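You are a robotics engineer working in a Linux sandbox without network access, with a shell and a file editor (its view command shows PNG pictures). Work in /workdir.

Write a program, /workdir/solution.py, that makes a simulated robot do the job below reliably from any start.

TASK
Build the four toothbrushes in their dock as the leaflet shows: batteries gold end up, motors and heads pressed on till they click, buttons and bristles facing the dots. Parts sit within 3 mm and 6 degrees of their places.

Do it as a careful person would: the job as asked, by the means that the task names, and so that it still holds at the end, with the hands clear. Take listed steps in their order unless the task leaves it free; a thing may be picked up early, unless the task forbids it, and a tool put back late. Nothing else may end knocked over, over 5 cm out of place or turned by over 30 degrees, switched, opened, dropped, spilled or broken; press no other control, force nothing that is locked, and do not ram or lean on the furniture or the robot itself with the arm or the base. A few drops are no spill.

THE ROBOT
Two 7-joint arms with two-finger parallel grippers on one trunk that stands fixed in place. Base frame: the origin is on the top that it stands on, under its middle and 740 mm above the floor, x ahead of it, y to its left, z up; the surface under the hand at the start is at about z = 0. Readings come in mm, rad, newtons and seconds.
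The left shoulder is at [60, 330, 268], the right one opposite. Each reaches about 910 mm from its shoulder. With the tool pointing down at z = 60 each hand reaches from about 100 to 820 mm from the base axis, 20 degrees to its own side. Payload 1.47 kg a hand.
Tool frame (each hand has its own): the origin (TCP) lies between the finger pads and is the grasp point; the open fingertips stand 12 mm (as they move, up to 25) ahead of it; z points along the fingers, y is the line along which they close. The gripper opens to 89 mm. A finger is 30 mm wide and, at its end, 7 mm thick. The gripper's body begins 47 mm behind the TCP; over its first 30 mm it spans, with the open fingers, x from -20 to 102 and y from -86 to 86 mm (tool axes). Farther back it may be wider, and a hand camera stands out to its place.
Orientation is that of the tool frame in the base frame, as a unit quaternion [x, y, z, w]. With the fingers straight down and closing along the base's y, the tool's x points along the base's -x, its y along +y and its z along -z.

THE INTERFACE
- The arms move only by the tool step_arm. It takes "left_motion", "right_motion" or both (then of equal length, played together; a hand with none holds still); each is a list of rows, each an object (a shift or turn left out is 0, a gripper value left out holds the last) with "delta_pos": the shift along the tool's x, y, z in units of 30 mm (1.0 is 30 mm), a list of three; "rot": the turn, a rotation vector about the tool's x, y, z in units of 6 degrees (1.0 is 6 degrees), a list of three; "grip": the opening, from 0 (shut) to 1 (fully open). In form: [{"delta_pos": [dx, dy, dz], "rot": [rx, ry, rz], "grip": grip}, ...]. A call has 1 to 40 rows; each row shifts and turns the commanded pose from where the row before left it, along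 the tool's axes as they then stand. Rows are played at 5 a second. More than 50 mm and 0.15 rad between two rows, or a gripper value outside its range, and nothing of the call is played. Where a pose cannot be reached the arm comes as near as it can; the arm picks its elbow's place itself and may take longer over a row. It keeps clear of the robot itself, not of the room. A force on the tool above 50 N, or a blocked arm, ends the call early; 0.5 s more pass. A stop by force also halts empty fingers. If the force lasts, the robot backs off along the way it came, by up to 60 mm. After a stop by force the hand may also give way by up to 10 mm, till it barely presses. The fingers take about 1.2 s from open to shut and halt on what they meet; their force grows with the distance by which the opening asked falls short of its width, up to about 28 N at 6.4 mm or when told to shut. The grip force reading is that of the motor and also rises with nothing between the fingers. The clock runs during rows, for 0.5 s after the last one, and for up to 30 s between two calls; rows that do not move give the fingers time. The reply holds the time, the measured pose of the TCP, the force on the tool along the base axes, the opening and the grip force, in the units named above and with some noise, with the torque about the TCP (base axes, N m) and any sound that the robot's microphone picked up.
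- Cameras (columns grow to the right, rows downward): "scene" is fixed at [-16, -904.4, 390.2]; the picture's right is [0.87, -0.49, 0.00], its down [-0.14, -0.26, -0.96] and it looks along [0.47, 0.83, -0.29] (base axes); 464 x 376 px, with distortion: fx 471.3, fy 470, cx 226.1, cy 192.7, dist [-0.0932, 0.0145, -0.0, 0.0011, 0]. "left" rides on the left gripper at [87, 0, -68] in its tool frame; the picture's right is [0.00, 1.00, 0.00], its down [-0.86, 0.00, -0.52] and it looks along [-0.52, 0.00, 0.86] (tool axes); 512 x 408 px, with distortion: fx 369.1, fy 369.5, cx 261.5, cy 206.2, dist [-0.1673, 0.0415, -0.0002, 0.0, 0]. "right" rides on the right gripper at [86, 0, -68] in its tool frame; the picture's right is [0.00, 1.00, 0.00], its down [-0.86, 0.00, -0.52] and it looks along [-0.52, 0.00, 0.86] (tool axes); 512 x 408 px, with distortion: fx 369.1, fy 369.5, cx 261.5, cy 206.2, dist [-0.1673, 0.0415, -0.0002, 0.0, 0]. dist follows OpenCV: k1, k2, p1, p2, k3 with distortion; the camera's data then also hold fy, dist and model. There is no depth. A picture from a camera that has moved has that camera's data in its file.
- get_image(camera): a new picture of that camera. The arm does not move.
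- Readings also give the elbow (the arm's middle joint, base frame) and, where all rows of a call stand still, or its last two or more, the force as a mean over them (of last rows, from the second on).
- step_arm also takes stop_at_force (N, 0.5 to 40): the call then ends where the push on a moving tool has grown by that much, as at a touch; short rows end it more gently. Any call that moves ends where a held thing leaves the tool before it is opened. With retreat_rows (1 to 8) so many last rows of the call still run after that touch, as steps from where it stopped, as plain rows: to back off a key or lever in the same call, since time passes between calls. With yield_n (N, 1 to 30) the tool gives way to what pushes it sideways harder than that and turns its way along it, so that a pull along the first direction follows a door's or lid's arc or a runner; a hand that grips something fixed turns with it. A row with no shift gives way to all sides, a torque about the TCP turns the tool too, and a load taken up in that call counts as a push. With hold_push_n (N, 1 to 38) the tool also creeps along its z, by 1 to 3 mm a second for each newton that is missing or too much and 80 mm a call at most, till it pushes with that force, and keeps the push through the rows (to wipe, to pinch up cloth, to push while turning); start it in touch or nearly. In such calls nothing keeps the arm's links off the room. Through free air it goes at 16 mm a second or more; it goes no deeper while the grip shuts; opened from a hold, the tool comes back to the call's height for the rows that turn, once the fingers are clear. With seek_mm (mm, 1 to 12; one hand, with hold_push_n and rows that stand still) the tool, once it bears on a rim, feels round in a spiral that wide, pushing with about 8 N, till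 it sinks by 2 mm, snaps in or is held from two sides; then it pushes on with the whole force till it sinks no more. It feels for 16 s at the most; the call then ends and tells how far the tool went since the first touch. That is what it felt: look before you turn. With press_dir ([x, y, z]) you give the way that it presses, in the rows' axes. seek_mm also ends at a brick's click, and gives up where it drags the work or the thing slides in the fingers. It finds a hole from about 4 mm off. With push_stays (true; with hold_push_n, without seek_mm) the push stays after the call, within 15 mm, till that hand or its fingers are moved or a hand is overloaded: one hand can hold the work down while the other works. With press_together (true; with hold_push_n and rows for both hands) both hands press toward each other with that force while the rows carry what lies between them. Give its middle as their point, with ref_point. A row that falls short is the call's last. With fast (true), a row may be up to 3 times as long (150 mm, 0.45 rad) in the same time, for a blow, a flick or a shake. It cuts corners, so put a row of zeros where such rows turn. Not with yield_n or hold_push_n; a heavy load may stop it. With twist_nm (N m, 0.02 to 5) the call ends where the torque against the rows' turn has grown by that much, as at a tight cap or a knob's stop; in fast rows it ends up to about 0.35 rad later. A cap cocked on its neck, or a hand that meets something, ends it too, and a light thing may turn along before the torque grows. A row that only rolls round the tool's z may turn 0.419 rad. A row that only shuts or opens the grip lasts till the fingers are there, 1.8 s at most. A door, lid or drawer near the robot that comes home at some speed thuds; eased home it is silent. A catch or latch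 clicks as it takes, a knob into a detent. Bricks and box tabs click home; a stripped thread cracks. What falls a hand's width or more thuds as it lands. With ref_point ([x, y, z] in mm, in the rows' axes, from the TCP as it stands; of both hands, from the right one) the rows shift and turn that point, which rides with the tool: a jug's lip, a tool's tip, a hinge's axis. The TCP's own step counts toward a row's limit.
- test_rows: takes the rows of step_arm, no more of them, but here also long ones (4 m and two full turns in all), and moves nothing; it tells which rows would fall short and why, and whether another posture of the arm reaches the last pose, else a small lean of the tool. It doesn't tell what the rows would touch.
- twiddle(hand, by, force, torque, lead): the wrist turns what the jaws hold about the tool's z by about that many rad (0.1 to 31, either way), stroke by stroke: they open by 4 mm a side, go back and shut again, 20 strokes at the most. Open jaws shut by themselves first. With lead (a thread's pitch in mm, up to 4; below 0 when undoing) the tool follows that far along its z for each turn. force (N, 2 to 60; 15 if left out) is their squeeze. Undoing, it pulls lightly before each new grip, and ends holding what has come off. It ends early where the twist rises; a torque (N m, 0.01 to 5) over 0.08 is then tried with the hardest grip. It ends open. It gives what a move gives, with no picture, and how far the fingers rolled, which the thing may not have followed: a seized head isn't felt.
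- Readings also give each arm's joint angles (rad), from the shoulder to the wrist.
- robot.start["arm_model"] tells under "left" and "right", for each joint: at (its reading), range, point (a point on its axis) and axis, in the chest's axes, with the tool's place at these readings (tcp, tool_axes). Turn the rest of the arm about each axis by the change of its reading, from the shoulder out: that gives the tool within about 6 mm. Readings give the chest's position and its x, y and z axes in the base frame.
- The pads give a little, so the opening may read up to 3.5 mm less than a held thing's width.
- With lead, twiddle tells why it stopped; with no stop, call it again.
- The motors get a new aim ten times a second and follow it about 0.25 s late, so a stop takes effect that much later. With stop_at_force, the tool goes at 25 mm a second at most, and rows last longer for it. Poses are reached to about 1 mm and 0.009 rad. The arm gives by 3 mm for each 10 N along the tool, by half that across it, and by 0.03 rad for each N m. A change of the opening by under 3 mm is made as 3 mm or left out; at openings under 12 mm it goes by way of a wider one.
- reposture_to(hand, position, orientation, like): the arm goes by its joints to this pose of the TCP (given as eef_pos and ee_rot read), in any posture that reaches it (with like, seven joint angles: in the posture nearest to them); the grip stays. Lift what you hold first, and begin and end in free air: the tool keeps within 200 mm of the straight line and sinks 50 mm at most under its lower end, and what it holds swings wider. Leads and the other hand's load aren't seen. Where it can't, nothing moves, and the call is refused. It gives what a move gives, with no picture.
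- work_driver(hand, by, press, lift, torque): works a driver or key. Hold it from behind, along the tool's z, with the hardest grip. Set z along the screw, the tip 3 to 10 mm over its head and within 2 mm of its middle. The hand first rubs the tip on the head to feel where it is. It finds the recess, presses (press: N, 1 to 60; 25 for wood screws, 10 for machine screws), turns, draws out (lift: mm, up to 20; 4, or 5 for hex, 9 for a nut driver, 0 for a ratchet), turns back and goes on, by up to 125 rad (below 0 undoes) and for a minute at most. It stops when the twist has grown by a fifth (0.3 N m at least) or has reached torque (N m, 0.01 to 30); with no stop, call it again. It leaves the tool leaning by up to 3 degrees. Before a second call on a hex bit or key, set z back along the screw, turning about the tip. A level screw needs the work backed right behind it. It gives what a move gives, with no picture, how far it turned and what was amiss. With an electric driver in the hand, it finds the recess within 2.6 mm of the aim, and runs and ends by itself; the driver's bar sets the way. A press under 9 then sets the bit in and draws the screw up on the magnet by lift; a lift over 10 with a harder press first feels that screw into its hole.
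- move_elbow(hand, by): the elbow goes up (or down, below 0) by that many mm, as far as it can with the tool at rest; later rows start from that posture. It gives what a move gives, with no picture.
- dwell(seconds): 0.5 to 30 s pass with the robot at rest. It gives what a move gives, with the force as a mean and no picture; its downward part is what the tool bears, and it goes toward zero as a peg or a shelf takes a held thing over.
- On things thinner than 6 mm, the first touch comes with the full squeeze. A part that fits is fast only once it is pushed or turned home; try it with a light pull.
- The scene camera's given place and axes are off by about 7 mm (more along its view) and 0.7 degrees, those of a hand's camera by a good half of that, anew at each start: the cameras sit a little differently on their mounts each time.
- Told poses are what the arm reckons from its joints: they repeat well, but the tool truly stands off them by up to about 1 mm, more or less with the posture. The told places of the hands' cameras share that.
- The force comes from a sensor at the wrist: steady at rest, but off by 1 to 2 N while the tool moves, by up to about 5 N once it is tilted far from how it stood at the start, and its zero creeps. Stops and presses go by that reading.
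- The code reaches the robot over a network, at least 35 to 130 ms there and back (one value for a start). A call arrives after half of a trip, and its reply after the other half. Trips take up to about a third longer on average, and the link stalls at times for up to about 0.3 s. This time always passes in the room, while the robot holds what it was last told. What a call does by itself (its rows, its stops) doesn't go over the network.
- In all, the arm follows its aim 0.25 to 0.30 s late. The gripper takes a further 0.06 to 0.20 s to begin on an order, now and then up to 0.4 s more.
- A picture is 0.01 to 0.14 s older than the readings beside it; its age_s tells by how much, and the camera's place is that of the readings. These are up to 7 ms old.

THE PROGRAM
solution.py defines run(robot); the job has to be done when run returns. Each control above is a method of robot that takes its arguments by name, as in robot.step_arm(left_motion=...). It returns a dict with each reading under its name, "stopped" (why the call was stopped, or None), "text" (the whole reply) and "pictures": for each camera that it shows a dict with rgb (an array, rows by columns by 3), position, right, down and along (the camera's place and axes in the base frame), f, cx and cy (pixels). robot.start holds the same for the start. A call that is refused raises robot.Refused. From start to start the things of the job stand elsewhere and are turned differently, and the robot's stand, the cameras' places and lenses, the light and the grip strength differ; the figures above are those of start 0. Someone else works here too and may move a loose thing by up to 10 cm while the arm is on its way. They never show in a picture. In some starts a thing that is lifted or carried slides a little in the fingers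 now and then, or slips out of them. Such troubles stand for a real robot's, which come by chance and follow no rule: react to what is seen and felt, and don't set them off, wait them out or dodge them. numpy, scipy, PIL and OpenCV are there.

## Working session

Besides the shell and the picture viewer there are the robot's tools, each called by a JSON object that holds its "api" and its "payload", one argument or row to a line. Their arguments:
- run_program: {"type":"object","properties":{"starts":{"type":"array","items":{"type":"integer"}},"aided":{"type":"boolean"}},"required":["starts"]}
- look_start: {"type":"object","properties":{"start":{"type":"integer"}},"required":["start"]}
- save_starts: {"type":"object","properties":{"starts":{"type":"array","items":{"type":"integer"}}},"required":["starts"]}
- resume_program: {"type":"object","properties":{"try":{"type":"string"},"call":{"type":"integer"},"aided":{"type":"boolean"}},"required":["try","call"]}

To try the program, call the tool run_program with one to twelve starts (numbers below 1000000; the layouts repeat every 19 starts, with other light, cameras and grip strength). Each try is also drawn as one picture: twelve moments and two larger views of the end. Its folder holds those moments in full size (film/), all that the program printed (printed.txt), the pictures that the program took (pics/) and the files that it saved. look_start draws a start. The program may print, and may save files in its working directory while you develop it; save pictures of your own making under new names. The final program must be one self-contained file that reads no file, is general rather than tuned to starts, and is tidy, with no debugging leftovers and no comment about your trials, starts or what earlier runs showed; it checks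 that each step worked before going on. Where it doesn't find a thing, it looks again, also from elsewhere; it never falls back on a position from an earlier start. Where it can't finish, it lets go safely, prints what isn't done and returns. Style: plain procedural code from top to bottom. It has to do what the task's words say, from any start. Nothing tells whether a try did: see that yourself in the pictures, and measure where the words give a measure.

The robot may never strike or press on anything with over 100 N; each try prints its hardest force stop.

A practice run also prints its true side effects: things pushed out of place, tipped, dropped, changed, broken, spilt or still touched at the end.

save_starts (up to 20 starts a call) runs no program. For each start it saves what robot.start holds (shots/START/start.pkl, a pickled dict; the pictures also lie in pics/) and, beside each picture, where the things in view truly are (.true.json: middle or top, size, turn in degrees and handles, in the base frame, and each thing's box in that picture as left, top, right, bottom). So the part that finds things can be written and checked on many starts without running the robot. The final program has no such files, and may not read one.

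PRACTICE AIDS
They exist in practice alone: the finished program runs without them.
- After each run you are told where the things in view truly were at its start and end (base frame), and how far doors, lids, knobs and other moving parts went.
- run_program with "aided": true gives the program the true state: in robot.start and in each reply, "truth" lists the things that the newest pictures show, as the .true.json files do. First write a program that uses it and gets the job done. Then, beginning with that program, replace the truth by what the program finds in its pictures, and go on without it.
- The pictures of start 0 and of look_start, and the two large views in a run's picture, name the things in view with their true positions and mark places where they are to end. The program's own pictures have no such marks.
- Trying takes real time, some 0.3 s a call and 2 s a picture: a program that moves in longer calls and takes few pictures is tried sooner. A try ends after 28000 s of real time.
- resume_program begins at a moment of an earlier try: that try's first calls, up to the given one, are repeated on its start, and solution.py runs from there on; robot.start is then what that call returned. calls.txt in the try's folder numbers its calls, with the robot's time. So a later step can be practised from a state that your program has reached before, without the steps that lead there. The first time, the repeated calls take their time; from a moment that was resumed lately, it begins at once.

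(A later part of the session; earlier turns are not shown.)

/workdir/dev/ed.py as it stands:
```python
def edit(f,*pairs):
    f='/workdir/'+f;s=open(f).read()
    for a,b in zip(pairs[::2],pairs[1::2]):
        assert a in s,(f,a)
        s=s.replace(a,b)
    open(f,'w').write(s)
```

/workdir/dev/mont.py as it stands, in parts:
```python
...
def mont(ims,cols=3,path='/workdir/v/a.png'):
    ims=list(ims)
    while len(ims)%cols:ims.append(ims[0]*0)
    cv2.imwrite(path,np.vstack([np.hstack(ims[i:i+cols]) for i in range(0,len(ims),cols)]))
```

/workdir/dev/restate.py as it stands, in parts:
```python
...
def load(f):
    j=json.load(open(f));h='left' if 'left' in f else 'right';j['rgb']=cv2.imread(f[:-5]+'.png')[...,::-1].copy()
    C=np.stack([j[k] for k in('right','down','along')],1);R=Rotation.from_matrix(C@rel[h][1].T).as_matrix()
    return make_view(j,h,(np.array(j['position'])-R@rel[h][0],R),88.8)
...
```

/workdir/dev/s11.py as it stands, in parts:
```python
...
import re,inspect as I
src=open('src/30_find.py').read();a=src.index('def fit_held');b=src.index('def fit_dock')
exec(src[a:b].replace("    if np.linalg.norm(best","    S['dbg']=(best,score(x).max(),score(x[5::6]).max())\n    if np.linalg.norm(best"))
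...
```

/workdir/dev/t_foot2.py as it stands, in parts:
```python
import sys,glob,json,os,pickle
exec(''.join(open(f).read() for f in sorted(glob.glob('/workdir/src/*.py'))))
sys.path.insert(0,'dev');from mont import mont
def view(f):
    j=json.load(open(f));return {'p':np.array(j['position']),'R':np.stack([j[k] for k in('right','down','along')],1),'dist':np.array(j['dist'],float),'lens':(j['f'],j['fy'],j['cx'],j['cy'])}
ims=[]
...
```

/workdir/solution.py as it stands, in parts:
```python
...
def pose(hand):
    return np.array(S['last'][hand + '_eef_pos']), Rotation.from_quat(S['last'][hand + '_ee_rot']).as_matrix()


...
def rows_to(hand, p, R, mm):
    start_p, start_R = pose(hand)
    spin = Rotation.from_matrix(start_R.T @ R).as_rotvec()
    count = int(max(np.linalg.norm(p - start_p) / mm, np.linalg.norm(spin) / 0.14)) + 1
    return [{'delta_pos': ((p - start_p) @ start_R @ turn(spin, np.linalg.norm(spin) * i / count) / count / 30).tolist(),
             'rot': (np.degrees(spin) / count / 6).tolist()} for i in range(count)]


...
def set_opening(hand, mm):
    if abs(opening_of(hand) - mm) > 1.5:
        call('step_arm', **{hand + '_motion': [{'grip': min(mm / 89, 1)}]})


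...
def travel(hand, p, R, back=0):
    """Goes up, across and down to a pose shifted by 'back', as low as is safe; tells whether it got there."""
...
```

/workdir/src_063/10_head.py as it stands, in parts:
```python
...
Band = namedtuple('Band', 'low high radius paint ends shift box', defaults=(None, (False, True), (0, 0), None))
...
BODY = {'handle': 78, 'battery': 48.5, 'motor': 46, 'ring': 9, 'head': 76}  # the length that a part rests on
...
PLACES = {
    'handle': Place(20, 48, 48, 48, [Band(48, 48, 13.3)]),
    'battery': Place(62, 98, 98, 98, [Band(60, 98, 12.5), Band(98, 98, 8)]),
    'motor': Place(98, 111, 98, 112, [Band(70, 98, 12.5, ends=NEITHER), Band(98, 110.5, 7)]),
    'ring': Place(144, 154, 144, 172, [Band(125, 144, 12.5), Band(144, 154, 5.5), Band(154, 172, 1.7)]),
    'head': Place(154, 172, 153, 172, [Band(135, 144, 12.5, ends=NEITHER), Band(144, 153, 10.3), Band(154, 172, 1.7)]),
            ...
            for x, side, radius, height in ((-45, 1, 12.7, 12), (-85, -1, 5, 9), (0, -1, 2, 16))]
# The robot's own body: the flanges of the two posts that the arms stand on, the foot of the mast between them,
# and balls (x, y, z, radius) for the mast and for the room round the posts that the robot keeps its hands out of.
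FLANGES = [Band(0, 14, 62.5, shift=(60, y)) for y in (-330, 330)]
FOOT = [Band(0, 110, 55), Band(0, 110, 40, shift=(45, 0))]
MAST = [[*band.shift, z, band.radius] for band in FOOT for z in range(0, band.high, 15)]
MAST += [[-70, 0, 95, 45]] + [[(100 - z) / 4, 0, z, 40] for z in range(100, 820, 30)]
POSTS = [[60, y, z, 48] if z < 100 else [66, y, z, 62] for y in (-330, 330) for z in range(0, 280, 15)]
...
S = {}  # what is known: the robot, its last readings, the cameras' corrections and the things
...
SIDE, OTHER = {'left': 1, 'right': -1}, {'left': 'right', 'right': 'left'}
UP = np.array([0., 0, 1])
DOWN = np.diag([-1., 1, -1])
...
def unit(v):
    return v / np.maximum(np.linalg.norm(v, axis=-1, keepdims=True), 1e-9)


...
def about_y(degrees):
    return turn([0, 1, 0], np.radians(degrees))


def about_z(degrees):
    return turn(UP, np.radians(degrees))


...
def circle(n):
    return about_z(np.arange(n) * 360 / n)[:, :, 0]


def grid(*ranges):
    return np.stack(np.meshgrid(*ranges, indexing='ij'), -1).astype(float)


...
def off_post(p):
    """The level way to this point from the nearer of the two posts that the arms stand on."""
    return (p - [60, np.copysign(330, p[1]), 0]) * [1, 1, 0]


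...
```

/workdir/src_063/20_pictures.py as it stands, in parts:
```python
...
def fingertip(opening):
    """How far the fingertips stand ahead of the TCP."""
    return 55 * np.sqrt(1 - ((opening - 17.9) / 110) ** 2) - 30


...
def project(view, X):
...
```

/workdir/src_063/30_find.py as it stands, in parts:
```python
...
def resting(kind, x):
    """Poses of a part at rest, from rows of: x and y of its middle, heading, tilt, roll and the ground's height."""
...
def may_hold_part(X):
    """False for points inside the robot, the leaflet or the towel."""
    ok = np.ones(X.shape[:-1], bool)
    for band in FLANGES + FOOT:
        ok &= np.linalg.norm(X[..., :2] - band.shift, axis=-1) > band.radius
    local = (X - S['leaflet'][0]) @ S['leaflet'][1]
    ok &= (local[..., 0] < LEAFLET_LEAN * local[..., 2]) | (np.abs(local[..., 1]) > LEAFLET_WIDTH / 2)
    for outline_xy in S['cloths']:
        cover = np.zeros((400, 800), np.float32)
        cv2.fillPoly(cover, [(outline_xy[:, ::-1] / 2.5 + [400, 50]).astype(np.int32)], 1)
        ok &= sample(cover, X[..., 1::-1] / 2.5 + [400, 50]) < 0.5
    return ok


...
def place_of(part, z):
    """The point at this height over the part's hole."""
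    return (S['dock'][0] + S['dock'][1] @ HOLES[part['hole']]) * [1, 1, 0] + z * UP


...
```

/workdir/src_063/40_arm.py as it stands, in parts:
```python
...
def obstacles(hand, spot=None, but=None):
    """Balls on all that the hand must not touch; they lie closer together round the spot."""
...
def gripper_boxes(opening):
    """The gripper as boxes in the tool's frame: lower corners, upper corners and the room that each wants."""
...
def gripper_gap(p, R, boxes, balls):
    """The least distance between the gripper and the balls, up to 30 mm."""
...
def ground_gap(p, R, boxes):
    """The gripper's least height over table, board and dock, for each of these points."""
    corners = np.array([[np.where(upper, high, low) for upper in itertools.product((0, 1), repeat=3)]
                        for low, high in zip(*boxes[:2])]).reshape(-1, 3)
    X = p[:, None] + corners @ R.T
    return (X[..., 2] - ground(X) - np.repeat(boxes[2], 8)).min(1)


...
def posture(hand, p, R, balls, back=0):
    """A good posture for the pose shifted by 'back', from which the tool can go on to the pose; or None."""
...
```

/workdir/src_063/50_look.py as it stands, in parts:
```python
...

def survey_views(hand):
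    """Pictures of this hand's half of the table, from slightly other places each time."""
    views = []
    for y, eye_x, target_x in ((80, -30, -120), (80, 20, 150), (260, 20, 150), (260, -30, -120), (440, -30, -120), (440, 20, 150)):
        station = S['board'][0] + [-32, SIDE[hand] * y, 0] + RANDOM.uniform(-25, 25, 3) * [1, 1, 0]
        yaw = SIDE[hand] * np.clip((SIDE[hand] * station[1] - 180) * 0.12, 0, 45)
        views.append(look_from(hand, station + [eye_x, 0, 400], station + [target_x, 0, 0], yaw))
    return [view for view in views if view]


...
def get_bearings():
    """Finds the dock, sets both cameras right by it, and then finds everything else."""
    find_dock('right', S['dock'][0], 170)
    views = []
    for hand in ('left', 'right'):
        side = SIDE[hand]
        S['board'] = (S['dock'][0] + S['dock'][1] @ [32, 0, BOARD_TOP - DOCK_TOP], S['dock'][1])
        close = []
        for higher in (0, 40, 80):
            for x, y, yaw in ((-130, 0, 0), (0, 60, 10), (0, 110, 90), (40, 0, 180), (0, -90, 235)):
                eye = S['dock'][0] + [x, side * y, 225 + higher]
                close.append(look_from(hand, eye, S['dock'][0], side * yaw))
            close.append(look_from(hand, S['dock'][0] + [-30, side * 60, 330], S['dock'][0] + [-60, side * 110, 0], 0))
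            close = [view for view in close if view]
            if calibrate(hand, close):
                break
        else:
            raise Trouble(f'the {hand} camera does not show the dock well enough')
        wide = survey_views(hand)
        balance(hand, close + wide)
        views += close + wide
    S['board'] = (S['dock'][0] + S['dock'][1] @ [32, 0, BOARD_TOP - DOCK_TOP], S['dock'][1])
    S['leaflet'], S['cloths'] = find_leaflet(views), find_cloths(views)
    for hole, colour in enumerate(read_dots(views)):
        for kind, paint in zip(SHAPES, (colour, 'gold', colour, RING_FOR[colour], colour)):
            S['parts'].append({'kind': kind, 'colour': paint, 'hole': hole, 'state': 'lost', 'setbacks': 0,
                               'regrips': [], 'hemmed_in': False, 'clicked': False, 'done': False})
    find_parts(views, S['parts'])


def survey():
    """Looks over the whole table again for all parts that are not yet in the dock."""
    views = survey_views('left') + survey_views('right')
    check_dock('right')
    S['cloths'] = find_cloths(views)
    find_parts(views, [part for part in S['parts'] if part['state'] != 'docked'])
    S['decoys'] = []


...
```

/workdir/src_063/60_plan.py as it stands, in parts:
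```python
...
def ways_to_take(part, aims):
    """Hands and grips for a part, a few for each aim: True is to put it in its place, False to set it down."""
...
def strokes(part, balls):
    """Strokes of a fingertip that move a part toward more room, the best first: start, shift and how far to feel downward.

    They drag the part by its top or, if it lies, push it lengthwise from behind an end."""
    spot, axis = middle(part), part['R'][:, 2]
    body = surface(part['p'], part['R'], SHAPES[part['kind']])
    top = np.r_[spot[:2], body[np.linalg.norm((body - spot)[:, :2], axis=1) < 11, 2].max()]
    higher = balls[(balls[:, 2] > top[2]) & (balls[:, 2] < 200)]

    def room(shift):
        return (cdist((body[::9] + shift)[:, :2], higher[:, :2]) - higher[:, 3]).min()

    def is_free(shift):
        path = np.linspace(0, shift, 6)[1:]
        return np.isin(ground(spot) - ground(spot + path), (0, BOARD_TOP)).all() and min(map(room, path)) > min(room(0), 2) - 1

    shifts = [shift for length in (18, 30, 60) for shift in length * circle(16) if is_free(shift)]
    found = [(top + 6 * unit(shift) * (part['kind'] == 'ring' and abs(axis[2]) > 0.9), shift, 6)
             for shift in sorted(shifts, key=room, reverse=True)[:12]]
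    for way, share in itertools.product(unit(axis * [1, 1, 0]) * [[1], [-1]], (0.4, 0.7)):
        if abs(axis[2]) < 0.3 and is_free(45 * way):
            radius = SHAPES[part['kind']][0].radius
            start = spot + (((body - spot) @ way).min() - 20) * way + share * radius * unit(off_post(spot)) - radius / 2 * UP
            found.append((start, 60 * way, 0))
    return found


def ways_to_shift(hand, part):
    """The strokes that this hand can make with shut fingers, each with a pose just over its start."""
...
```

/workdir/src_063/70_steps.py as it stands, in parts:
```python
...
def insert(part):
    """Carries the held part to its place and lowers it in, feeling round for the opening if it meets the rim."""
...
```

View /workdir/v/a.png

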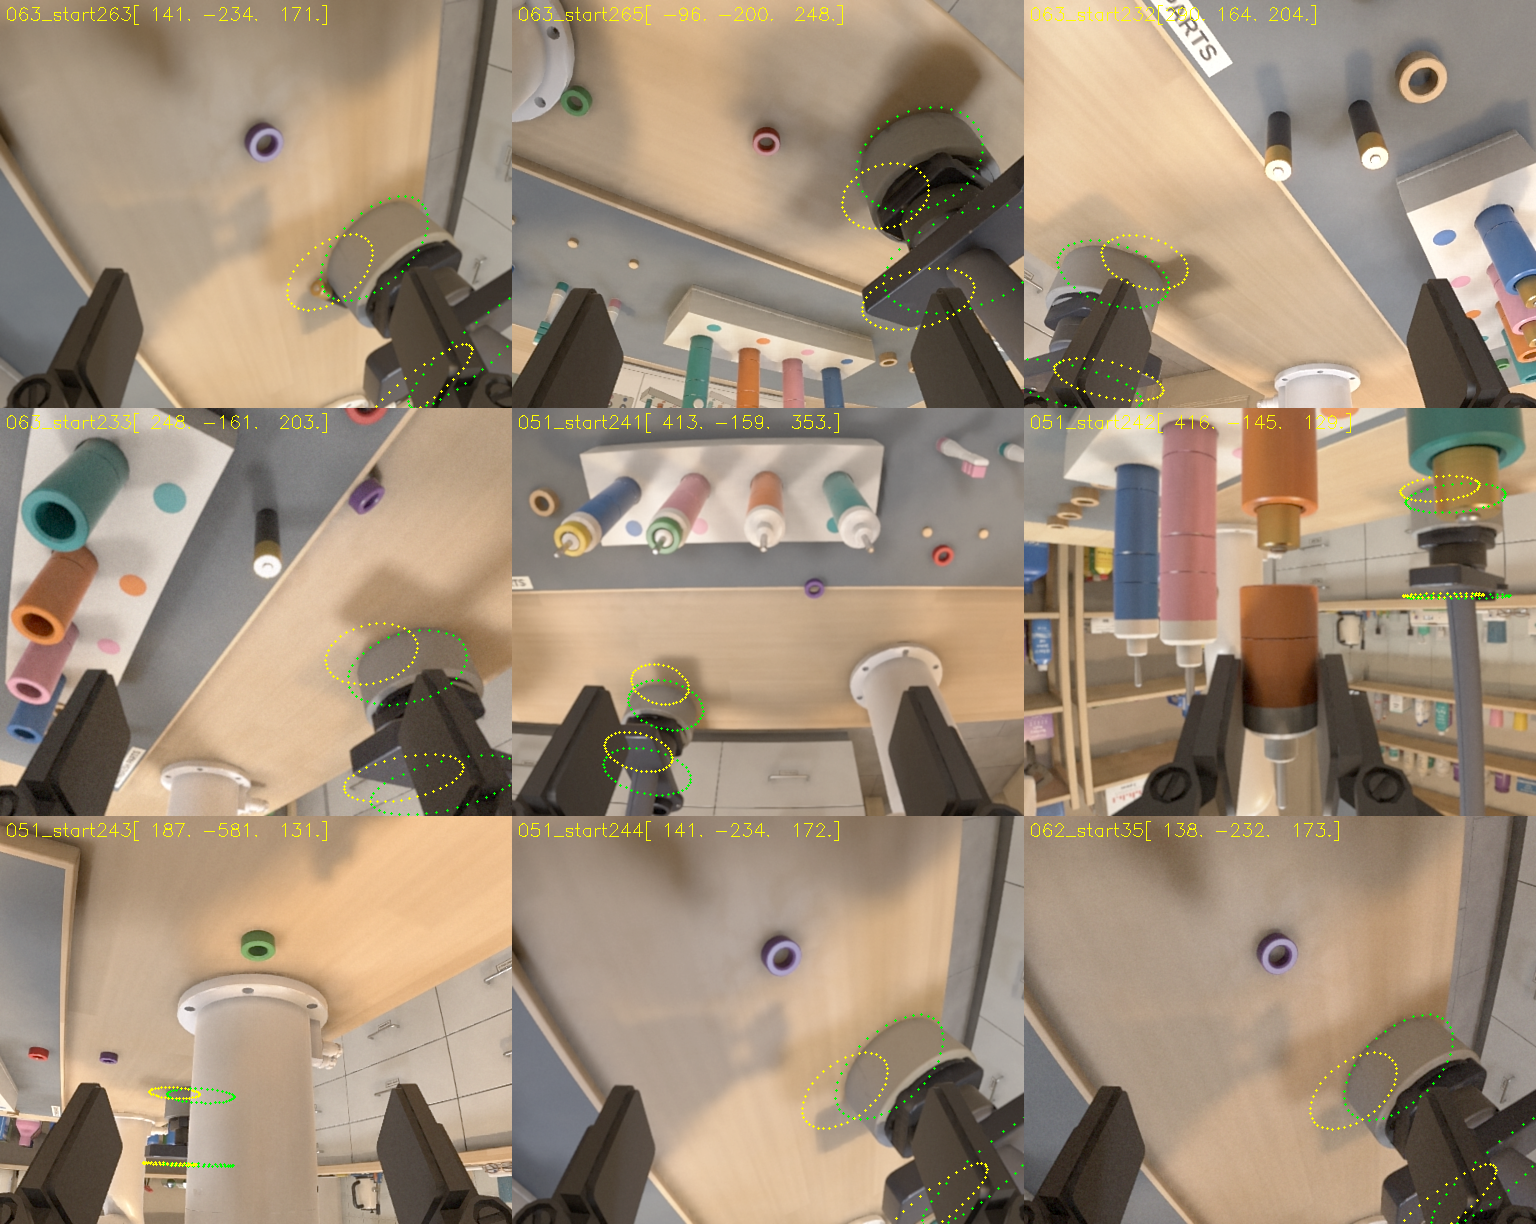

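```bash
cd /workdir && export OMP_NUM_THREADS=1 OPENBLAS_NUM_THREADS=1 && cat > dev/t_foot3.py <<'E'
import sys,glob,json,os,pickle
exec(''.join(open(f).read() for f in sorted(glob.glob('/workdir/src/*.py'))))
sys.path.insert(0,'dev');from mont import mont
def view(f):
    j=json.load(open(f));return {'p':np.array(j['position']),'R':np.stack([j[k] for k in('right','down','along')],1),'dist':np.array(j['dist'],float),'lens':(j['f'],j['fy'],j['cx'],j['cy'])}
if not os.path.exists('dev/footviews.pkl'):
    best=[]
    for f in glob.glob('runs/0[4-6]*/pics/*.json'):
        if 'true' in f or 'scene' in f:continue
        v=view(f);X=np.array([[80,-30,70.],[80,30,100],[80,30,70],[80,-30,100],[0,0,100],[50,0,0]]);u=project(v,X)
        if (((X-v['p'])@v['R'][:,2])>50).all() and (u>5).all() and (u<[507,403]).all() and ((u[:,1]<265)|(np.abs(u[:,0]-260)<105)).all():
            best.append((np.linalg.norm(v['p']-[50,0,80]),f,v['p']))
    best.sort(key=lambda b:b[0]);ch=[]
    for b in best:
        if all(np.linalg.norm(unit(b[2]-[50,0,80])-unit(c[2]-[50,0,80]))>0.3 for c in ch):ch.append(b)
    pickle.dump(ch[:9],open('dev/footviews.pkl','wb'))
ims=[]
x0,x1,w,z0,z1=eval(sys.argv[1])
for _,f,_ in pickle.load(open('dev/footviews.pkl','rb')):
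    v=view(f);im=cv2.imread(f[:-5]+'.png');im=(255*(im/255.)**0.5).astype(np.uint8)
    c=project(v,np.array([20,0,60.]));d=np.linalg.norm(v['p']-[20,0,60]);k=d/369*2.0
    M=np.array([[k,0,256-k*c[0]],[0,k,204-k*c[1]]]);im=cv2.warpAffine(im,M,(512,408),flags=cv2.INTER_CUBIC)
    def P(X):return (project(v,X)*k+M[:,2]).round().astype(int)
    for z in (0,38):
        for u in P(50*circle(40)+[0,0,z]):cv2.circle(im,tuple(map(int,u)),1,(0,255,0),-1)
    C=grid([x0,x1],[-w,w],[z0,z1]).reshape(-1,3)
    for a,b in itertools.combinations(C,2):
        if (a!=b).sum()==1:cv2.line(im,*[tuple(map(int,P(x))) for x in(a,b)],(0,255,255),1)
    cv2.putText(im,str(v['p'].round()),(5,20),0,0.6,(0,255,255),1);ims.append(im)
mont(ims)
E
python3 dev/t_foot3.py "(-70,80,30,72,100)"
```

```text
(no output)
```

View /workdir/v/a.png

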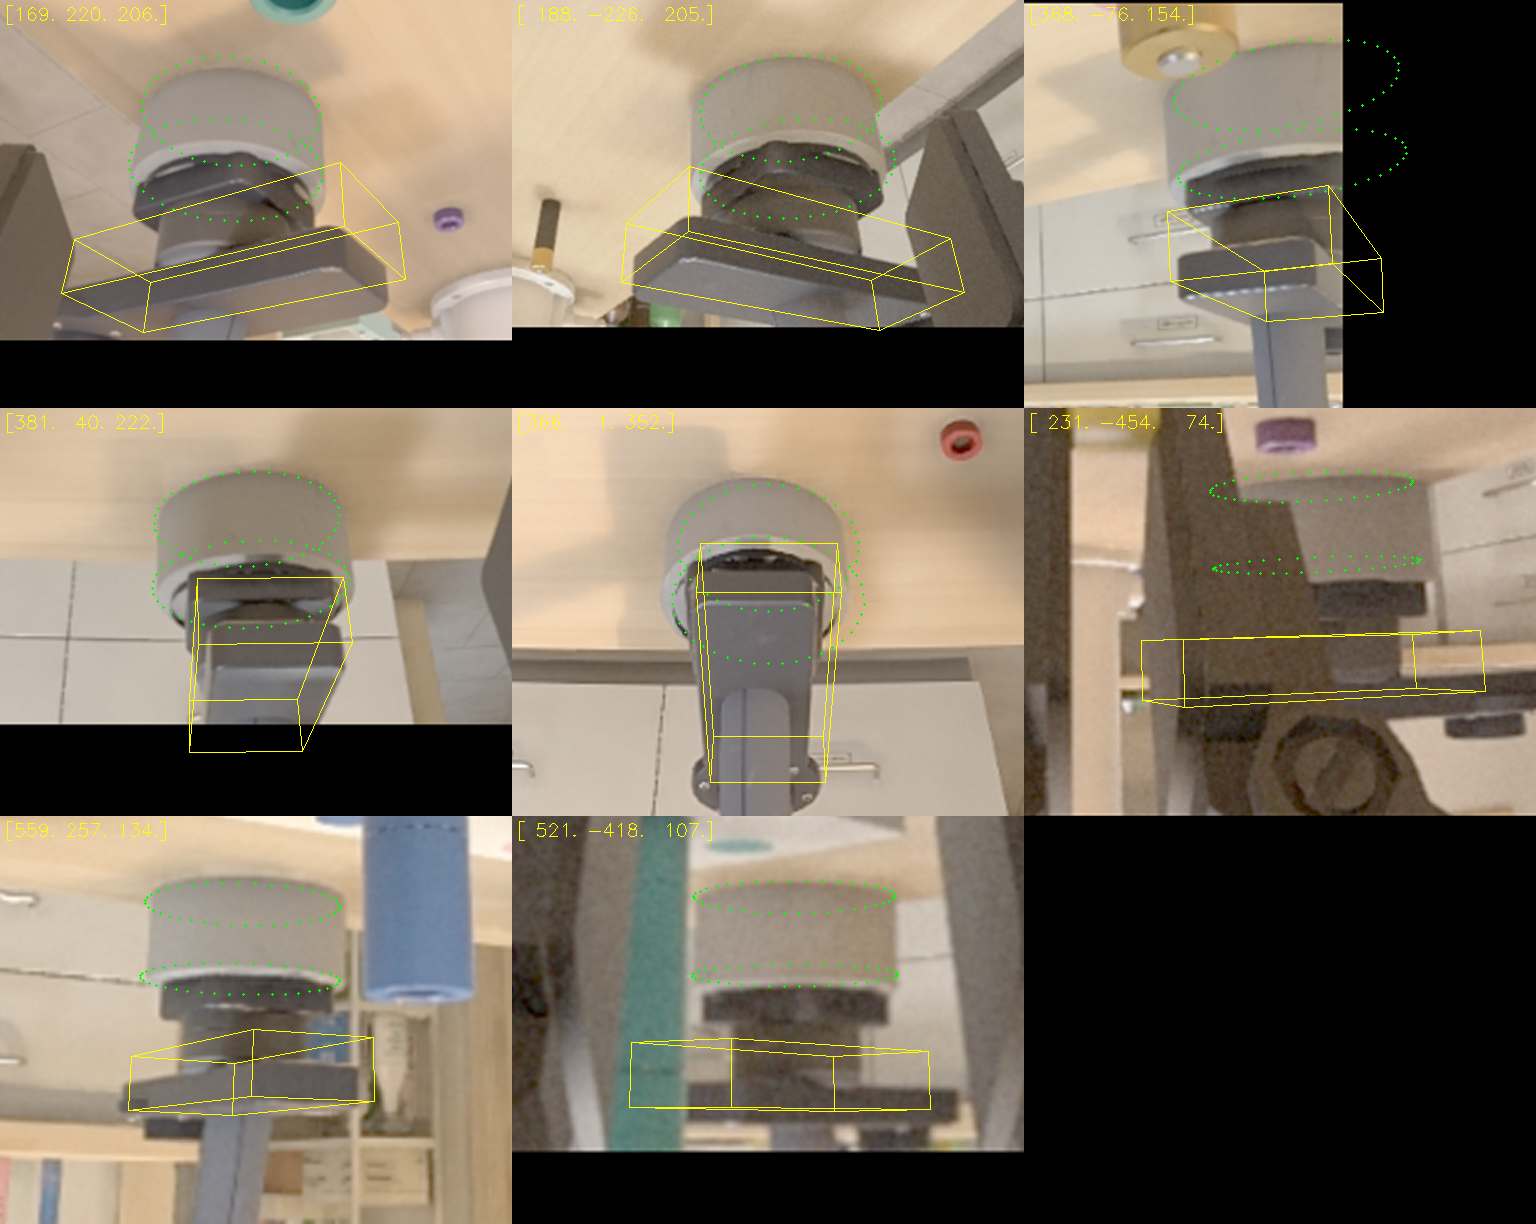

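```bash
cd /workdir && export OMP_NUM_THREADS=1 OPENBLAS_NUM_THREADS=1 && python3 dev/t_foot3.py "(-100,60,27,90,107)"
```

```text
(no output)
```

View /workdir/v/a.png

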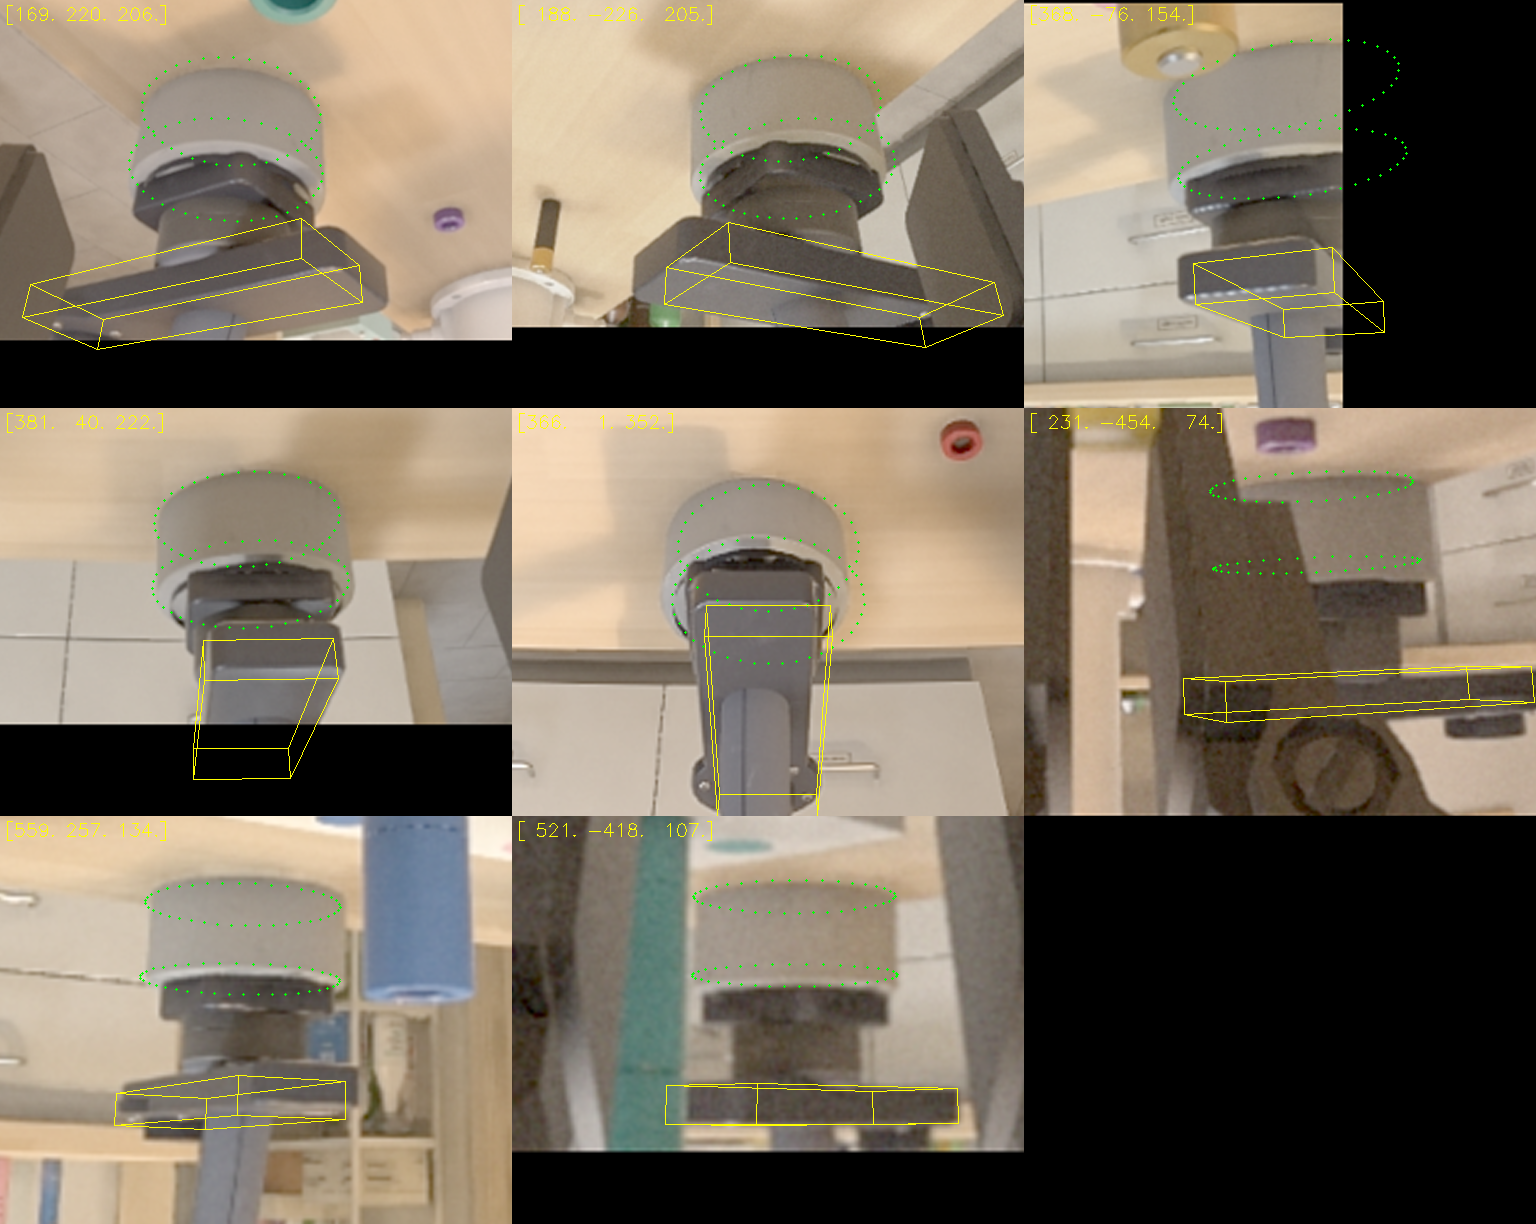

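```bash
cd /workdir && export OMP_NUM_THREADS=1 OPENBLAS_NUM_THREADS=1 && cat > /tmp/e2.py <<'E'
exec(open('dev/ed.py').read())
edit('src/10_head.py',
'''# The robot's own body: the flanges of the two posts that the arms stand on, the foot of the mast between them,
# and balls (x, y, z, radius) for the mast and for the room round the posts that the robot keeps its hands out of.
''',
'''# The robot's own body: the flanges of the two posts that the arms stand on, the foot of the mast between them, and balls
# (x, y, z, radius) for the mast with its bracket and for the room round the posts that the robot keeps its hands out of.
''',
'''FOOT = [Band(0, 110, 55), Band(0, 110, 40, shift=(45, 0))]
MAST = [[*band.shift, z, band.radius] for band in FOOT for z in range(0, band.high, 15)]
''',
'''FOOT = Band(0, 45, 47)
MAST = [[0, 0, z, 50] for z in range(0, 50, 10)] + [[x, y, 96, 16] for x in range(-90, 61, 10) for y in (-17, 0, 17)]
''',
'''    """The level way to this point from the nearer of the two posts that the arms stand on."""
    return (p - [60, np.copysign(330, p[1]), 0]) * [1, 1, 0]
''',
'''    """The level way to this point from the mast, if it is close to that, or else from the nearer arm's post."""
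    post = [0, 0, 0] if np.linalg.norm(p[:2]) < 122 else [60, np.copysign(330, p[1]), 0]
    return (p - post) * [1, 1, 0]
''')
edit('src/30_find.py','for band in FLANGES + FOOT:','for band in FLANGES + [FOOT]:')
E
python3 /tmp/e2.py; grep -n "off_post" src/*.py | cut -c1-150
cat > dev/t_foot4.py <<'E'
import sys,glob,json,os,pickle,time
SRC=sys.argv[1]
exec(''.join(open(f).read() for f in sorted(glob.glob(f'/workdir/{SRC}/*.py'))))
st=pickle.load(open('/workdir/shots/263/start.pkl','rb'))
S.update(pickle.load(open('/workdir/dev/state.pkl','rb')));S['last']=dict(st)
np.set_printoptions(precision=1,suppress=True)
for h,q,p,r in (('left',[-0.731,-0.127,-0.049,1.747,-0.003,1.52,-2.351],[369.4,639.1,379.3],[-0.707,0.707,0,0]),('right',[-0.738,-0.122,-0.045,1.74,-0.003,1.524,-2.354],[369.6,-640.1,380.1],[0.707,0.708,0,0])):
    S['last'].update({h+'_joint angles':q,h+'_eef_pos':p,h+'_ee_rot':r})
park=lambda h:None
for q in S['parts']:
    if q['kind'] in('handle','battery'):q.update(state='docked',p=place_of(q,PLACES[q['kind']].seat),R=about_z(180))
def trial(kind,x,y,yaw,tilt=90):
    b=[q for q in S['parts'] if q['kind']==kind][3];old=dict(b)
    p,R=resting(kind,np.array([[x,y,yaw,tilt,0,0.]]));b.update(p=p[0],R=R[0],state='loose')
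    out=[]
    for hem in (False,True):
        b['hemmed_in']=hem
        w=list(itertools.islice(ways_to_take(b,(False,)),2))
        out.append([(h[0],round(g['cost'],1),g['width'],g['p'].round().tolist(),g['R'][:,2].round(2).tolist(),g['R'][:,0].round(2).tolist(),g['back'].round().tolist()) for h,g,_ in w])
        if w:break
    else:
        for h in SIDE:
            out.append([(h[0],'shift',w['shift'].round().tolist(),w['p'].round().tolist(),w['R'][:,2].round(2).tolist()) for w in itertools.islice(ways_to_shift(h,b),2)])
    b.update(old);return out
if __name__=='__main__':
    t=time.time();print(trial('battery',49.4,21.3,-52.8),time.time()-t)
    for kind,r in (('battery',54),('handle',59),('motor',59)):
        for a in (0,25,50,75):
            t=time.time();o=trial(kind,r*np.cos(np.radians(a)),r*np.sin(np.radians(a)),a-90);print(kind,a,[[x[:3] for x in y] for y in o],round(time.time()-t))
E
timeout 280 python3 dev/t_foot4.py src
```

```text
src/10_head.py:149:def off_post(p):
src/40_arm.py:266:    if np.linalg.norm(off_post(p)) < 185:
src/40_arm.py:267:        points = [p + max(min(level, 170) - p[2], 0) * UP, points[0] + 200 * unit(off_post(p)) - off_post(p)]
src/50_look.py:129:        hand, outward = nearer_hand(spot), heading(off_post(spot))
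src/50_look.py:130:        if np.linalg.norm(off_post(spot)) < 150:
src/60_plan.py:6:    cornered = not direct and np.linalg.norm(off_post(middle(part))) < 125  # then any hold will do to draw it out
src/60_plan.py:9:        return [(p + aside * unit(off_post(p)), R[:, 2], yaws, GRIPS[kind], aside) for aside in ([0, 3] if cornered else [0])]
src/60_plan.py:95:    outward *= np.sign(outward @ off_post(p))
src/60_plan.py:96:    slants = np.radians((0, 25, 50, 75) if np.linalg.norm(off_post(p)) < 140 else [0])
src/60_plan.py:222:            start = spot + (((body - spot) @ way).min() - 20) * way + share * radius * unit(off_post(spot)) - radius / 2 * UP
[[], [], [], []] 17.61129140853882
battery 0 [[], [], [], []] 19
battery 25 [[], [], [], []] 18
battery 50 [[], [], [], []] 17
battery 75 [[], [], [], []] 18
handle 0 [[('r', np.float64(8.4), 78), ('r', np.float64(10.1), 78)]] 3
handle 25 [[('l', np.float64(8.1), 78), ('l', np.float64(10.5), 78)]] 3
handle 50 [[('l', np.float64(9.6), 78), ('r', np.float64(10.6), 78)]] 7
handle 75 [[], [], [('l', 'shift', [58.0, -16.0, 0.0]), ('l', 'shift', [58.0, -16.0, 0.0])], [('r', 'shift', [58.0, -16.0, 0.0]), ('r', 'shift', [58.0, -16.0, 0.0])]] 23
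motor 0 [[('r', np.float64(9.3), 74), ('l', np.float64(9.3), 74)]] 6
motor 25 [[('l', np.float64(9.3), 74), ('l', np.float64(9.9), 74)]] 3
motor 50 [[('l', np.float64(8.4), 74), ('l', np.float64(9.4), 74)]] 3
motor 75 [[], [], [('l', 'shift', [-58.0, 16.0, -0.0]), ('l', 'shift', [-58.0, 16.0, -0.0])], [('r', 'shift', [58.0, -16.0, 0.0]), ('r', 'shift', [58.0, -16.0, 0.0])]] 22
```

```bash
cd /workdir && export OMP_NUM_THREADS=1 OPENBLAS_NUM_THREADS=1 && cat > dev/t_foot5.py <<'E'
import sys
sys.argv=['','src'];__name__='x';exec(open('dev/t_foot4.py').read())
c=np.array([49.4,21.3,7]);ax=about_z(-52.8)[:,0];out=about_z(37.2)[:,0]
foot=np.array(MAST[:5],float);br=np.array(MAST[5:],float)
for lean in (30,40,45,50,55,60):
  for flip in (0,1):
    R=about_z(37.2)@about_y(lean)@(about_z(180) if flip else np.eye(3))@DOWN
    for aside in (0,3,5):
        # lowest pose, fingertip edge through the point (c+aside*out) at z 3..7
        tip=fingertip(50);bx=gripper_boxes(55);sh=gripper_boxes(50)
        p=c+aside*out-R[:,2]*tip
        best=None
        for s in np.arange(-15,15.1,0.5):
            q=p+s*R[:,0]
            g=min(ground_gap(q[None],R,bx)[0],ground_gap(q[None],R,sh)[0])
            if g>0.6:
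                v=(min(gripper_gap(q,R,sh,foot),gripper_gap(q,R,sh,br)),gripper_gap(q,R,sh,foot),gripper_gap(q,R,sh,br),s,q)
                if best is None or v[0]>best[0]:best=v
        if best:print(lean,'cam',R[:,0].round(2),aside,'foot %.1f bracket %.1f s %.1f'%best[1:4],best[4], posture('left',best[4],R,obstacles('left'),50*unit(out+0.3*UP)) is not None)
E
python3 dev/t_foot5.py
```

```text
30 cam [-0.7 -0.5  0.5] 0 foot -10.8 bracket -35.8 s 2.5 [56.7 26.8 27.8] True
30 cam [-0.7 -0.5  0.5] 3 foot -7.9 bracket -34.3 s 2.5 [59.1 28.6 27.8] True
30 cam [-0.7 -0.5  0.5] 5 foot -6.0 bracket -33.0 s 2.5 [60.7 29.8 27.8] True
30 cam [ 0.7  0.5 -0.5] 0 foot -10.8 bracket -3.1 s -2.5 [56.7 26.8 27.8] True
30 cam [ 0.7  0.5 -0.5] 3 foot -7.9 bracket -0.5 s -2.5 [59.1 28.6 27.8] True
30 cam [ 0.7  0.5 -0.5] 5 foot -6.0 bracket 1.3 s -2.5 [60.7 29.8 27.8] True
40 cam [-0.6 -0.5  0.6] 0 foot -11.5 bracket -14.4 s 5.5 [57.6 27.5 27.9] True
40 cam [-0.6 -0.5  0.6] 3 foot -8.7 bracket -11.9 s 5.5 [60.  29.4 27.9] True
40 cam [-0.6 -0.5  0.6] 5 foot -6.8 bracket -10.2 s 5.5 [61.6 30.6 27.9] True
40 cam [ 0.6  0.5 -0.6] 0 foot -11.9 bracket 6.7 s -6.0 [57.3 27.3 28.2] True
40 cam [ 0.6  0.5 -0.6] 3 foot -9.0 bracket 9.0 s -6.0 [59.7 29.1 28.2] True
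40 cam [ 0.6  0.5 -0.6] 5 foot -7.1 bracket 10.6 s -6.0 [61.3 30.3 28.2] True
45 cam [-0.6 -0.4  0.7] 0 foot -10.7 bracket -2.7 s 6.0 [58.8 28.4 27.2] True
45 cam [-0.6 -0.4  0.7] 3 foot -7.8 bracket -0.1 s 6.0 [61.1 30.2 27.2] True
45 cam [-0.6 -0.4  0.7] 5 foot -5.9 bracket 1.7 s 6.0 [62.7 31.4 27.2] True
50 cam [-0.5 -0.4  0.8] 0 foot -9.9 bracket 3.9 s 7.0 [59.6 29.  26.9] True
50 cam [-0.5 -0.4  0.8] 3 foot -7.0 bracket 6.2 s 7.0 [62.  30.9 26.9] True
50 cam [-0.5 -0.4  0.8] 5 foot -5.1 bracket 7.8 s 7.0 [63.6 32.1 26.9] True
55 cam [-0.5 -0.3  0.8] 0 foot -8.6 bracket 9.8 s 7.5 [60.7 29.9 26.1] True
55 cam [-0.5 -0.3  0.8] 3 foot -5.7 bracket 12.2 s 7.5 [63.1 31.7 26.1] True
55 cam [-0.5 -0.3  0.8] 5 foot -3.8 bracket 13.9 s 7.5 [64.7 32.9 26.1] True
60 cam [-0.4 -0.3  0.9] 0 foot -7.4 bracket 16.0 s 8.0 [61.8 30.7 25.2] True
60 cam [-0.4 -0.3  0.9] 3 foot -4.5 bracket 18.6 s 8.0 [64.2 32.5 25.2] True
60 cam [-0.4 -0.3  0.9] 5 foot -2.6 bracket 20.4 s 8.0 [65.8 33.7 25.2] True
```

```bash
cd /workdir && cat > dev/foot_h.py <<'E'

import base64
def _setup(robot):
    S.update(pickle.loads(base64.b64decode(STATE)));S.update(robot=robot,last=robot.start,note=note)
    for q in S['parts']:
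        if q['kind']=='handle' or (q['kind']=='battery' and q['hole']<3):
            q.update(state='docked',done=True,hand='left',p=place_of(q,PLACES[q['kind']].seat),R=about_z(180))
    b=[q for q in S['parts'] if q['kind']=='battery'][3];b['state']='lost';b['setbacks']=1
    return b
E
cat > dev/foot_p.py <<'E'

def _run(robot):
    b=_setup(robot)
    for a,lean in ((37.2,58),(0,58),(75,50)):
        out=about_z(a)[:,0];R=about_z(a)@about_y(lean)@DOWN
        for op in (55,0):
            set_opening('left',op)
            p=out*120+[0,0,48]
            ok=travel('left',p,R);print(a,op,'travel',ok,pose('left')[0])
            if not ok:continue
            if op==55 and a>30 and a<40:
                g=S['robot'].get_image(camera='left');print([t for t in g['truth'] if 'battery' in t['name']])
            for r in (80,72,68,64,60,56,50,40):
                t=S['robot'].test_rows(left_motion=rows_to('left',out*r+[0,0,27+(op==0)*4],R,30))['text']
                tip=out*r+R[:,2]*fingertip(op)+15*R[:,0]
                print('  ',r,'corner r %.0f'%np.linalg.norm(tip[:2]),'ok' if 'every row' in t else t.split('short:')[-1][:110].replace('\n',' '))
                if 'every row' not in t:break
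E
cat > dev/mkres.sh <<'E'
cd /workdir; (cat src/*.py; python3 -c "
import base64;print('STATE=',base64.b64encode(open('dev/state.pkl','rb').read()))"; cat dev/trace.py "$@") > solution.py; python3 -m py_compile solution.py && echo built
E
bash dev/mkres.sh dev/foot_h.py dev/foot_p.py; sed -n 549,553p runs/063_start263/calls.txt
```

```text
built
549 859.6 s step_arm
550 860.7 s dwell
551 860.8 s get_image
552 862.4 s reposture_to
553 863.8 s reposture_to
```

{"api": "resume_program", "payload": {
  "try": "063_start263",
  "call": 551,
  "aided": true
}}

```text
start 263: the program ran to its end; ended at 900 s after 29 calls; force stops 0; side effects: none; picture: runs/065_start263/film.png
truly, at the start (base frame, mm): blue brush handle middle [326.0, 177.0, 51.0], turned 64.0 degrees; toothbrush battery middle [182.0, 203.0, 25.0], turned 157.0 degrees; yellow name ring middle [197.0, -308.0, 10.0], turned -76.0 degrees; pink brush handle middle [494.0, 103.0, 51.0], turned -154.0 degrees; toothbrush battery middle [225.0, 241.0, 37.0], turned -67.0 degrees; green name ring middle [264.0, -388.0, 17.0], turned -112.0 degrees; orange brush handle middle [509.0, 411.0, 51.0], turned -175.0 degrees; toothbrush battery middle [274.0, 219.0, 37.0], turned -150.0 degrees; teal brush handle middle [381.0, 365.0, 51.0], turned 71.0 degrees; toothbrush battery middle [317.0, 396.0, 37.0], turned -90.0 degrees; red name ring middle [245.0, -196.0, 17.0], turned -126.0 degrees; blue brush motor middle [534.0, -236.0, 12.0], turned -4.0 degrees; blue brush head middle [360.0, -294.0, 50.0], turned -90.0 degrees; pink brush motor middle [453.0, -304.0, 25.0], turned -112.0 degrees; pink brush head middle [360.0, -170.0, 50.0], turned -90.0 degrees; orange brush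 motor middle [466.0, -94.0, 25.0], turned 29.0 degrees
truly, at the end (base frame, mm): blue brush handle middle [330.0, 110.0, 59.0], turned 65.0 degrees; toothbrush battery middle [330.0, 50.0, 87.0], turned 66.0 degrees; yellow name ring middle [197.0, -308.0, 10.0], turned -76.0 degrees; pink brush handle middle [330.0, 50.0, 59.0], turned -153.0 degrees; toothbrush battery middle [329.0, -9.0, 87.0], turned -49.0 degrees; green name ring middle [264.0, -388.0, 17.0], turned -112.0 degrees; orange brush handle middle [330.0, -10.0, 59.0], turned -176.0 degrees; toothbrush battery middle [49.0, 22.0, 7.0], turned 37.0 degrees; purple name ring middle [85.0, -139.0, 5.0], turned 114.0 degrees; teal brush handle middle [331.0, -70.0, 59.0], turned 71.0 degrees; red name ring middle [245.0, -196.0, 17.0], turned -126.0 degrees; blue brush motor middle [534.0, -236.0, 12.0], turned -4.0 degrees; blue brush head middle [360.0, -294.0, 50.0], turned -90.0 degrees; pink brush motor middle [450.0, -303.0, 24.0], turned 161.0 degrees; pink brush head middle [360.0, -170.0, 50.0], turned -90.0 degrees; orange brush motor middle [465.0, -92.0, 24.0], turned 117.0 degrees
37.2 55 travel True [95.6 72.8 47.9]
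[{'name': 'toothbrush battery', 'centre': [330.0, 50.0, 87.0], 'size': [14.0, 14.0, 50.0], 'yaw': 66.0, 'tilt': 0, 'foot_top_z': [62.0, 112.0]}, {'name': 'toothbrush battery', 'centre': [329.0, -9.0, 87.0], 'size': [14.0, 14.0, 50.0], 'yaw': -49.0, 'tilt': 0, 'foot_top_z': [62.0, 112.0]}, {'name': 'toothbrush battery', 'centre': [49.0, 22.0, 7.0], 'size': [14.0, 14.0, 50.0], 'yaw': 37.0, 'tilt': 90, 'foot_top_z': [-3.0, 17.0]}, {'name': 'toothbrush battery', 'centre': [330.0, 110.0, 87.0], 'size': [14.0, 14.0, 50.0], 'yaw': -78.0, 'tilt': 0, 'foot_top_z': [62.0, 112.0]}]
   80 corner r 54 ok
   72 corner r 46 ok
   68 corner r 42  row 2 (row 2: the arm would meet the robot's body; short by 6.0 mm and 0.0 rad; no clear posture reaches the 
37.2 0 travel True [95.  73.  48.4]
   80 corner r 51  row 2 (row 2: the arm would meet the robot's body; short by 4.0 mm and 0.0 rad; no clear posture reaches the 
0 55 travel False [95.  73.1 48.4]
0 0 travel False [95.  73.1 48.3]
75 55 travel False [95.  73.1 48.3]
75 0 travel False [95.  73.1 48.2]
```

```bash
cd /workdir && export OMP_NUM_THREADS=1 OPENBLAS_NUM_THREADS=1 && cat > /tmp/e3.py <<'E'
exec(open('dev/ed.py').read())
edit('src/10_head.py','[[0, 0, z, 50] for z in range(0, 50, 10)]','[[0, 0, z, 52] for z in range(0, 50, 10)]')
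edit('src/60_plan.py',
'''    They drag the part by its top or, if it lies, push it lengthwise from behind an end."""
''',
'''    They drag the part by its top or, if it lies, push it lengthwise from behind an end or drag it by its outer end."""
''',
'''    top = np.r_[spot[:2], body[np.linalg.norm((body - spot)[:, :2], axis=1) < 11, 2].max()]
    higher = balls[(balls[:, 2] > top[2]) & (balls[:, 2] < 200)]
''',
'''    top, outer_end = (np.r_[X[:2], body[np.linalg.norm((body - X)[:, :2], axis=1) < 11, 2].max()]
                      for X in (spot, spot + np.copysign(BODY[part['kind']] / 2 - 3, axis @ off_post(spot)) * axis))
    higher = balls[(balls[:, 2] > top[2]) & (balls[:, 2] < 200)]
''',
'''    shifts = [shift for length in (18, 30, 60) for shift in length * circle(16) if is_free(shift)]
    found = [(top + 6 * unit(shift) * (part['kind'] == 'ring' and abs(axis[2]) > 0.9), shift, 6)
             for shift in sorted(shifts, key=room, reverse=True)[:12]]
''',
'''    shifts = sorted((shift for length in (18, 30, 60) for shift in length * circle(16) if is_free(shift)), key=room, reverse=True)
    found = [(top + 6 * unit(shift) * (part['kind'] == 'ring' and abs(axis[2]) > 0.9), shift, 6) for shift in shifts[:12]]
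''',
'''            found.append((start, 60 * way, 0))
    return found
''',
'''            found.append((start, 60 * way, 0))
    lengthwise = sorted(shifts[:12], key=lambda shift: -abs(unit(shift) @ axis))
    return found + [(outer_end, shift, 6) for shift in lengthwise if abs(axis[2]) < 0.3]
''')
edit('src/50_look.py',
'''def survey_views(hand):
    """Pictures of this hand's half of the table, from slightly other places each time."""
    views = []
    for y, eye_x, target_x in ((80, -30, -120), (80, 20, 150), (260, 20, 150), (260, -30, -120), (440, -30, -120), (440, 20, 150)):
''',
'''def survey_views(hand, rear):
    """Pictures of this hand's half of the table, from slightly other places each time; half of them aim so far to the rear."""
    views = []
    for y, eye_x, target_x in ((80, -30, -rear), (80, 20, 150), (260, 20, 150), (260, -30, -rear), (440, -30, -rear), (440, 20, 150)):
''',
"wide = survey_views(hand)","wide = survey_views(hand, 120)",
"views = survey_views('left') + survey_views('right')","views = survey_views('left', 165) + survey_views('right', 165)")
E
python3 /tmp/e3.py; cat > dev/t_foot6.py <<'E'
import sys
sys.argv=['','src'];__name__='x';exec(open('dev/t_foot4.py').read())
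t=time.time();print(trial('battery',49.4,21.3,-52.8),time.time()-t)
for a in (0,30,60,90):
  for off in (0,12):
    c=52.5*about_z(a)[:,0]+off*about_z(a-90)[:,0]
    t=time.time();o=trial('battery',c[0],c[1],a-90);print(a,off,[[x[:3] for x in y] for y in o],round(time.time()-t),flush=True)
E
timeout 280 python3 dev/t_foot6.py
```

```text
[[], [], [], []] 20.83037257194519
0 0 [[], [], [], []] 21
0 12 [[], [], [('l', 'shift', [-23.0, -55.0, 0.0]), ('l', 'shift', [-23.0, -55.0, 0.0])], [('r', 'shift', [-23.0, -55.0, 0.0]), ('r', 'shift', [-23.0, -55.0, 0.0])]] 16
30 0 [[], [], [], []] 19
30 12 [[], [], [], []] 22
60 0 [[], [], [], []] 20
60 12 [[], [], [], []] 20
90 0 [[], [], [], []] 22
90 12 [[], [], [], []] 24
```

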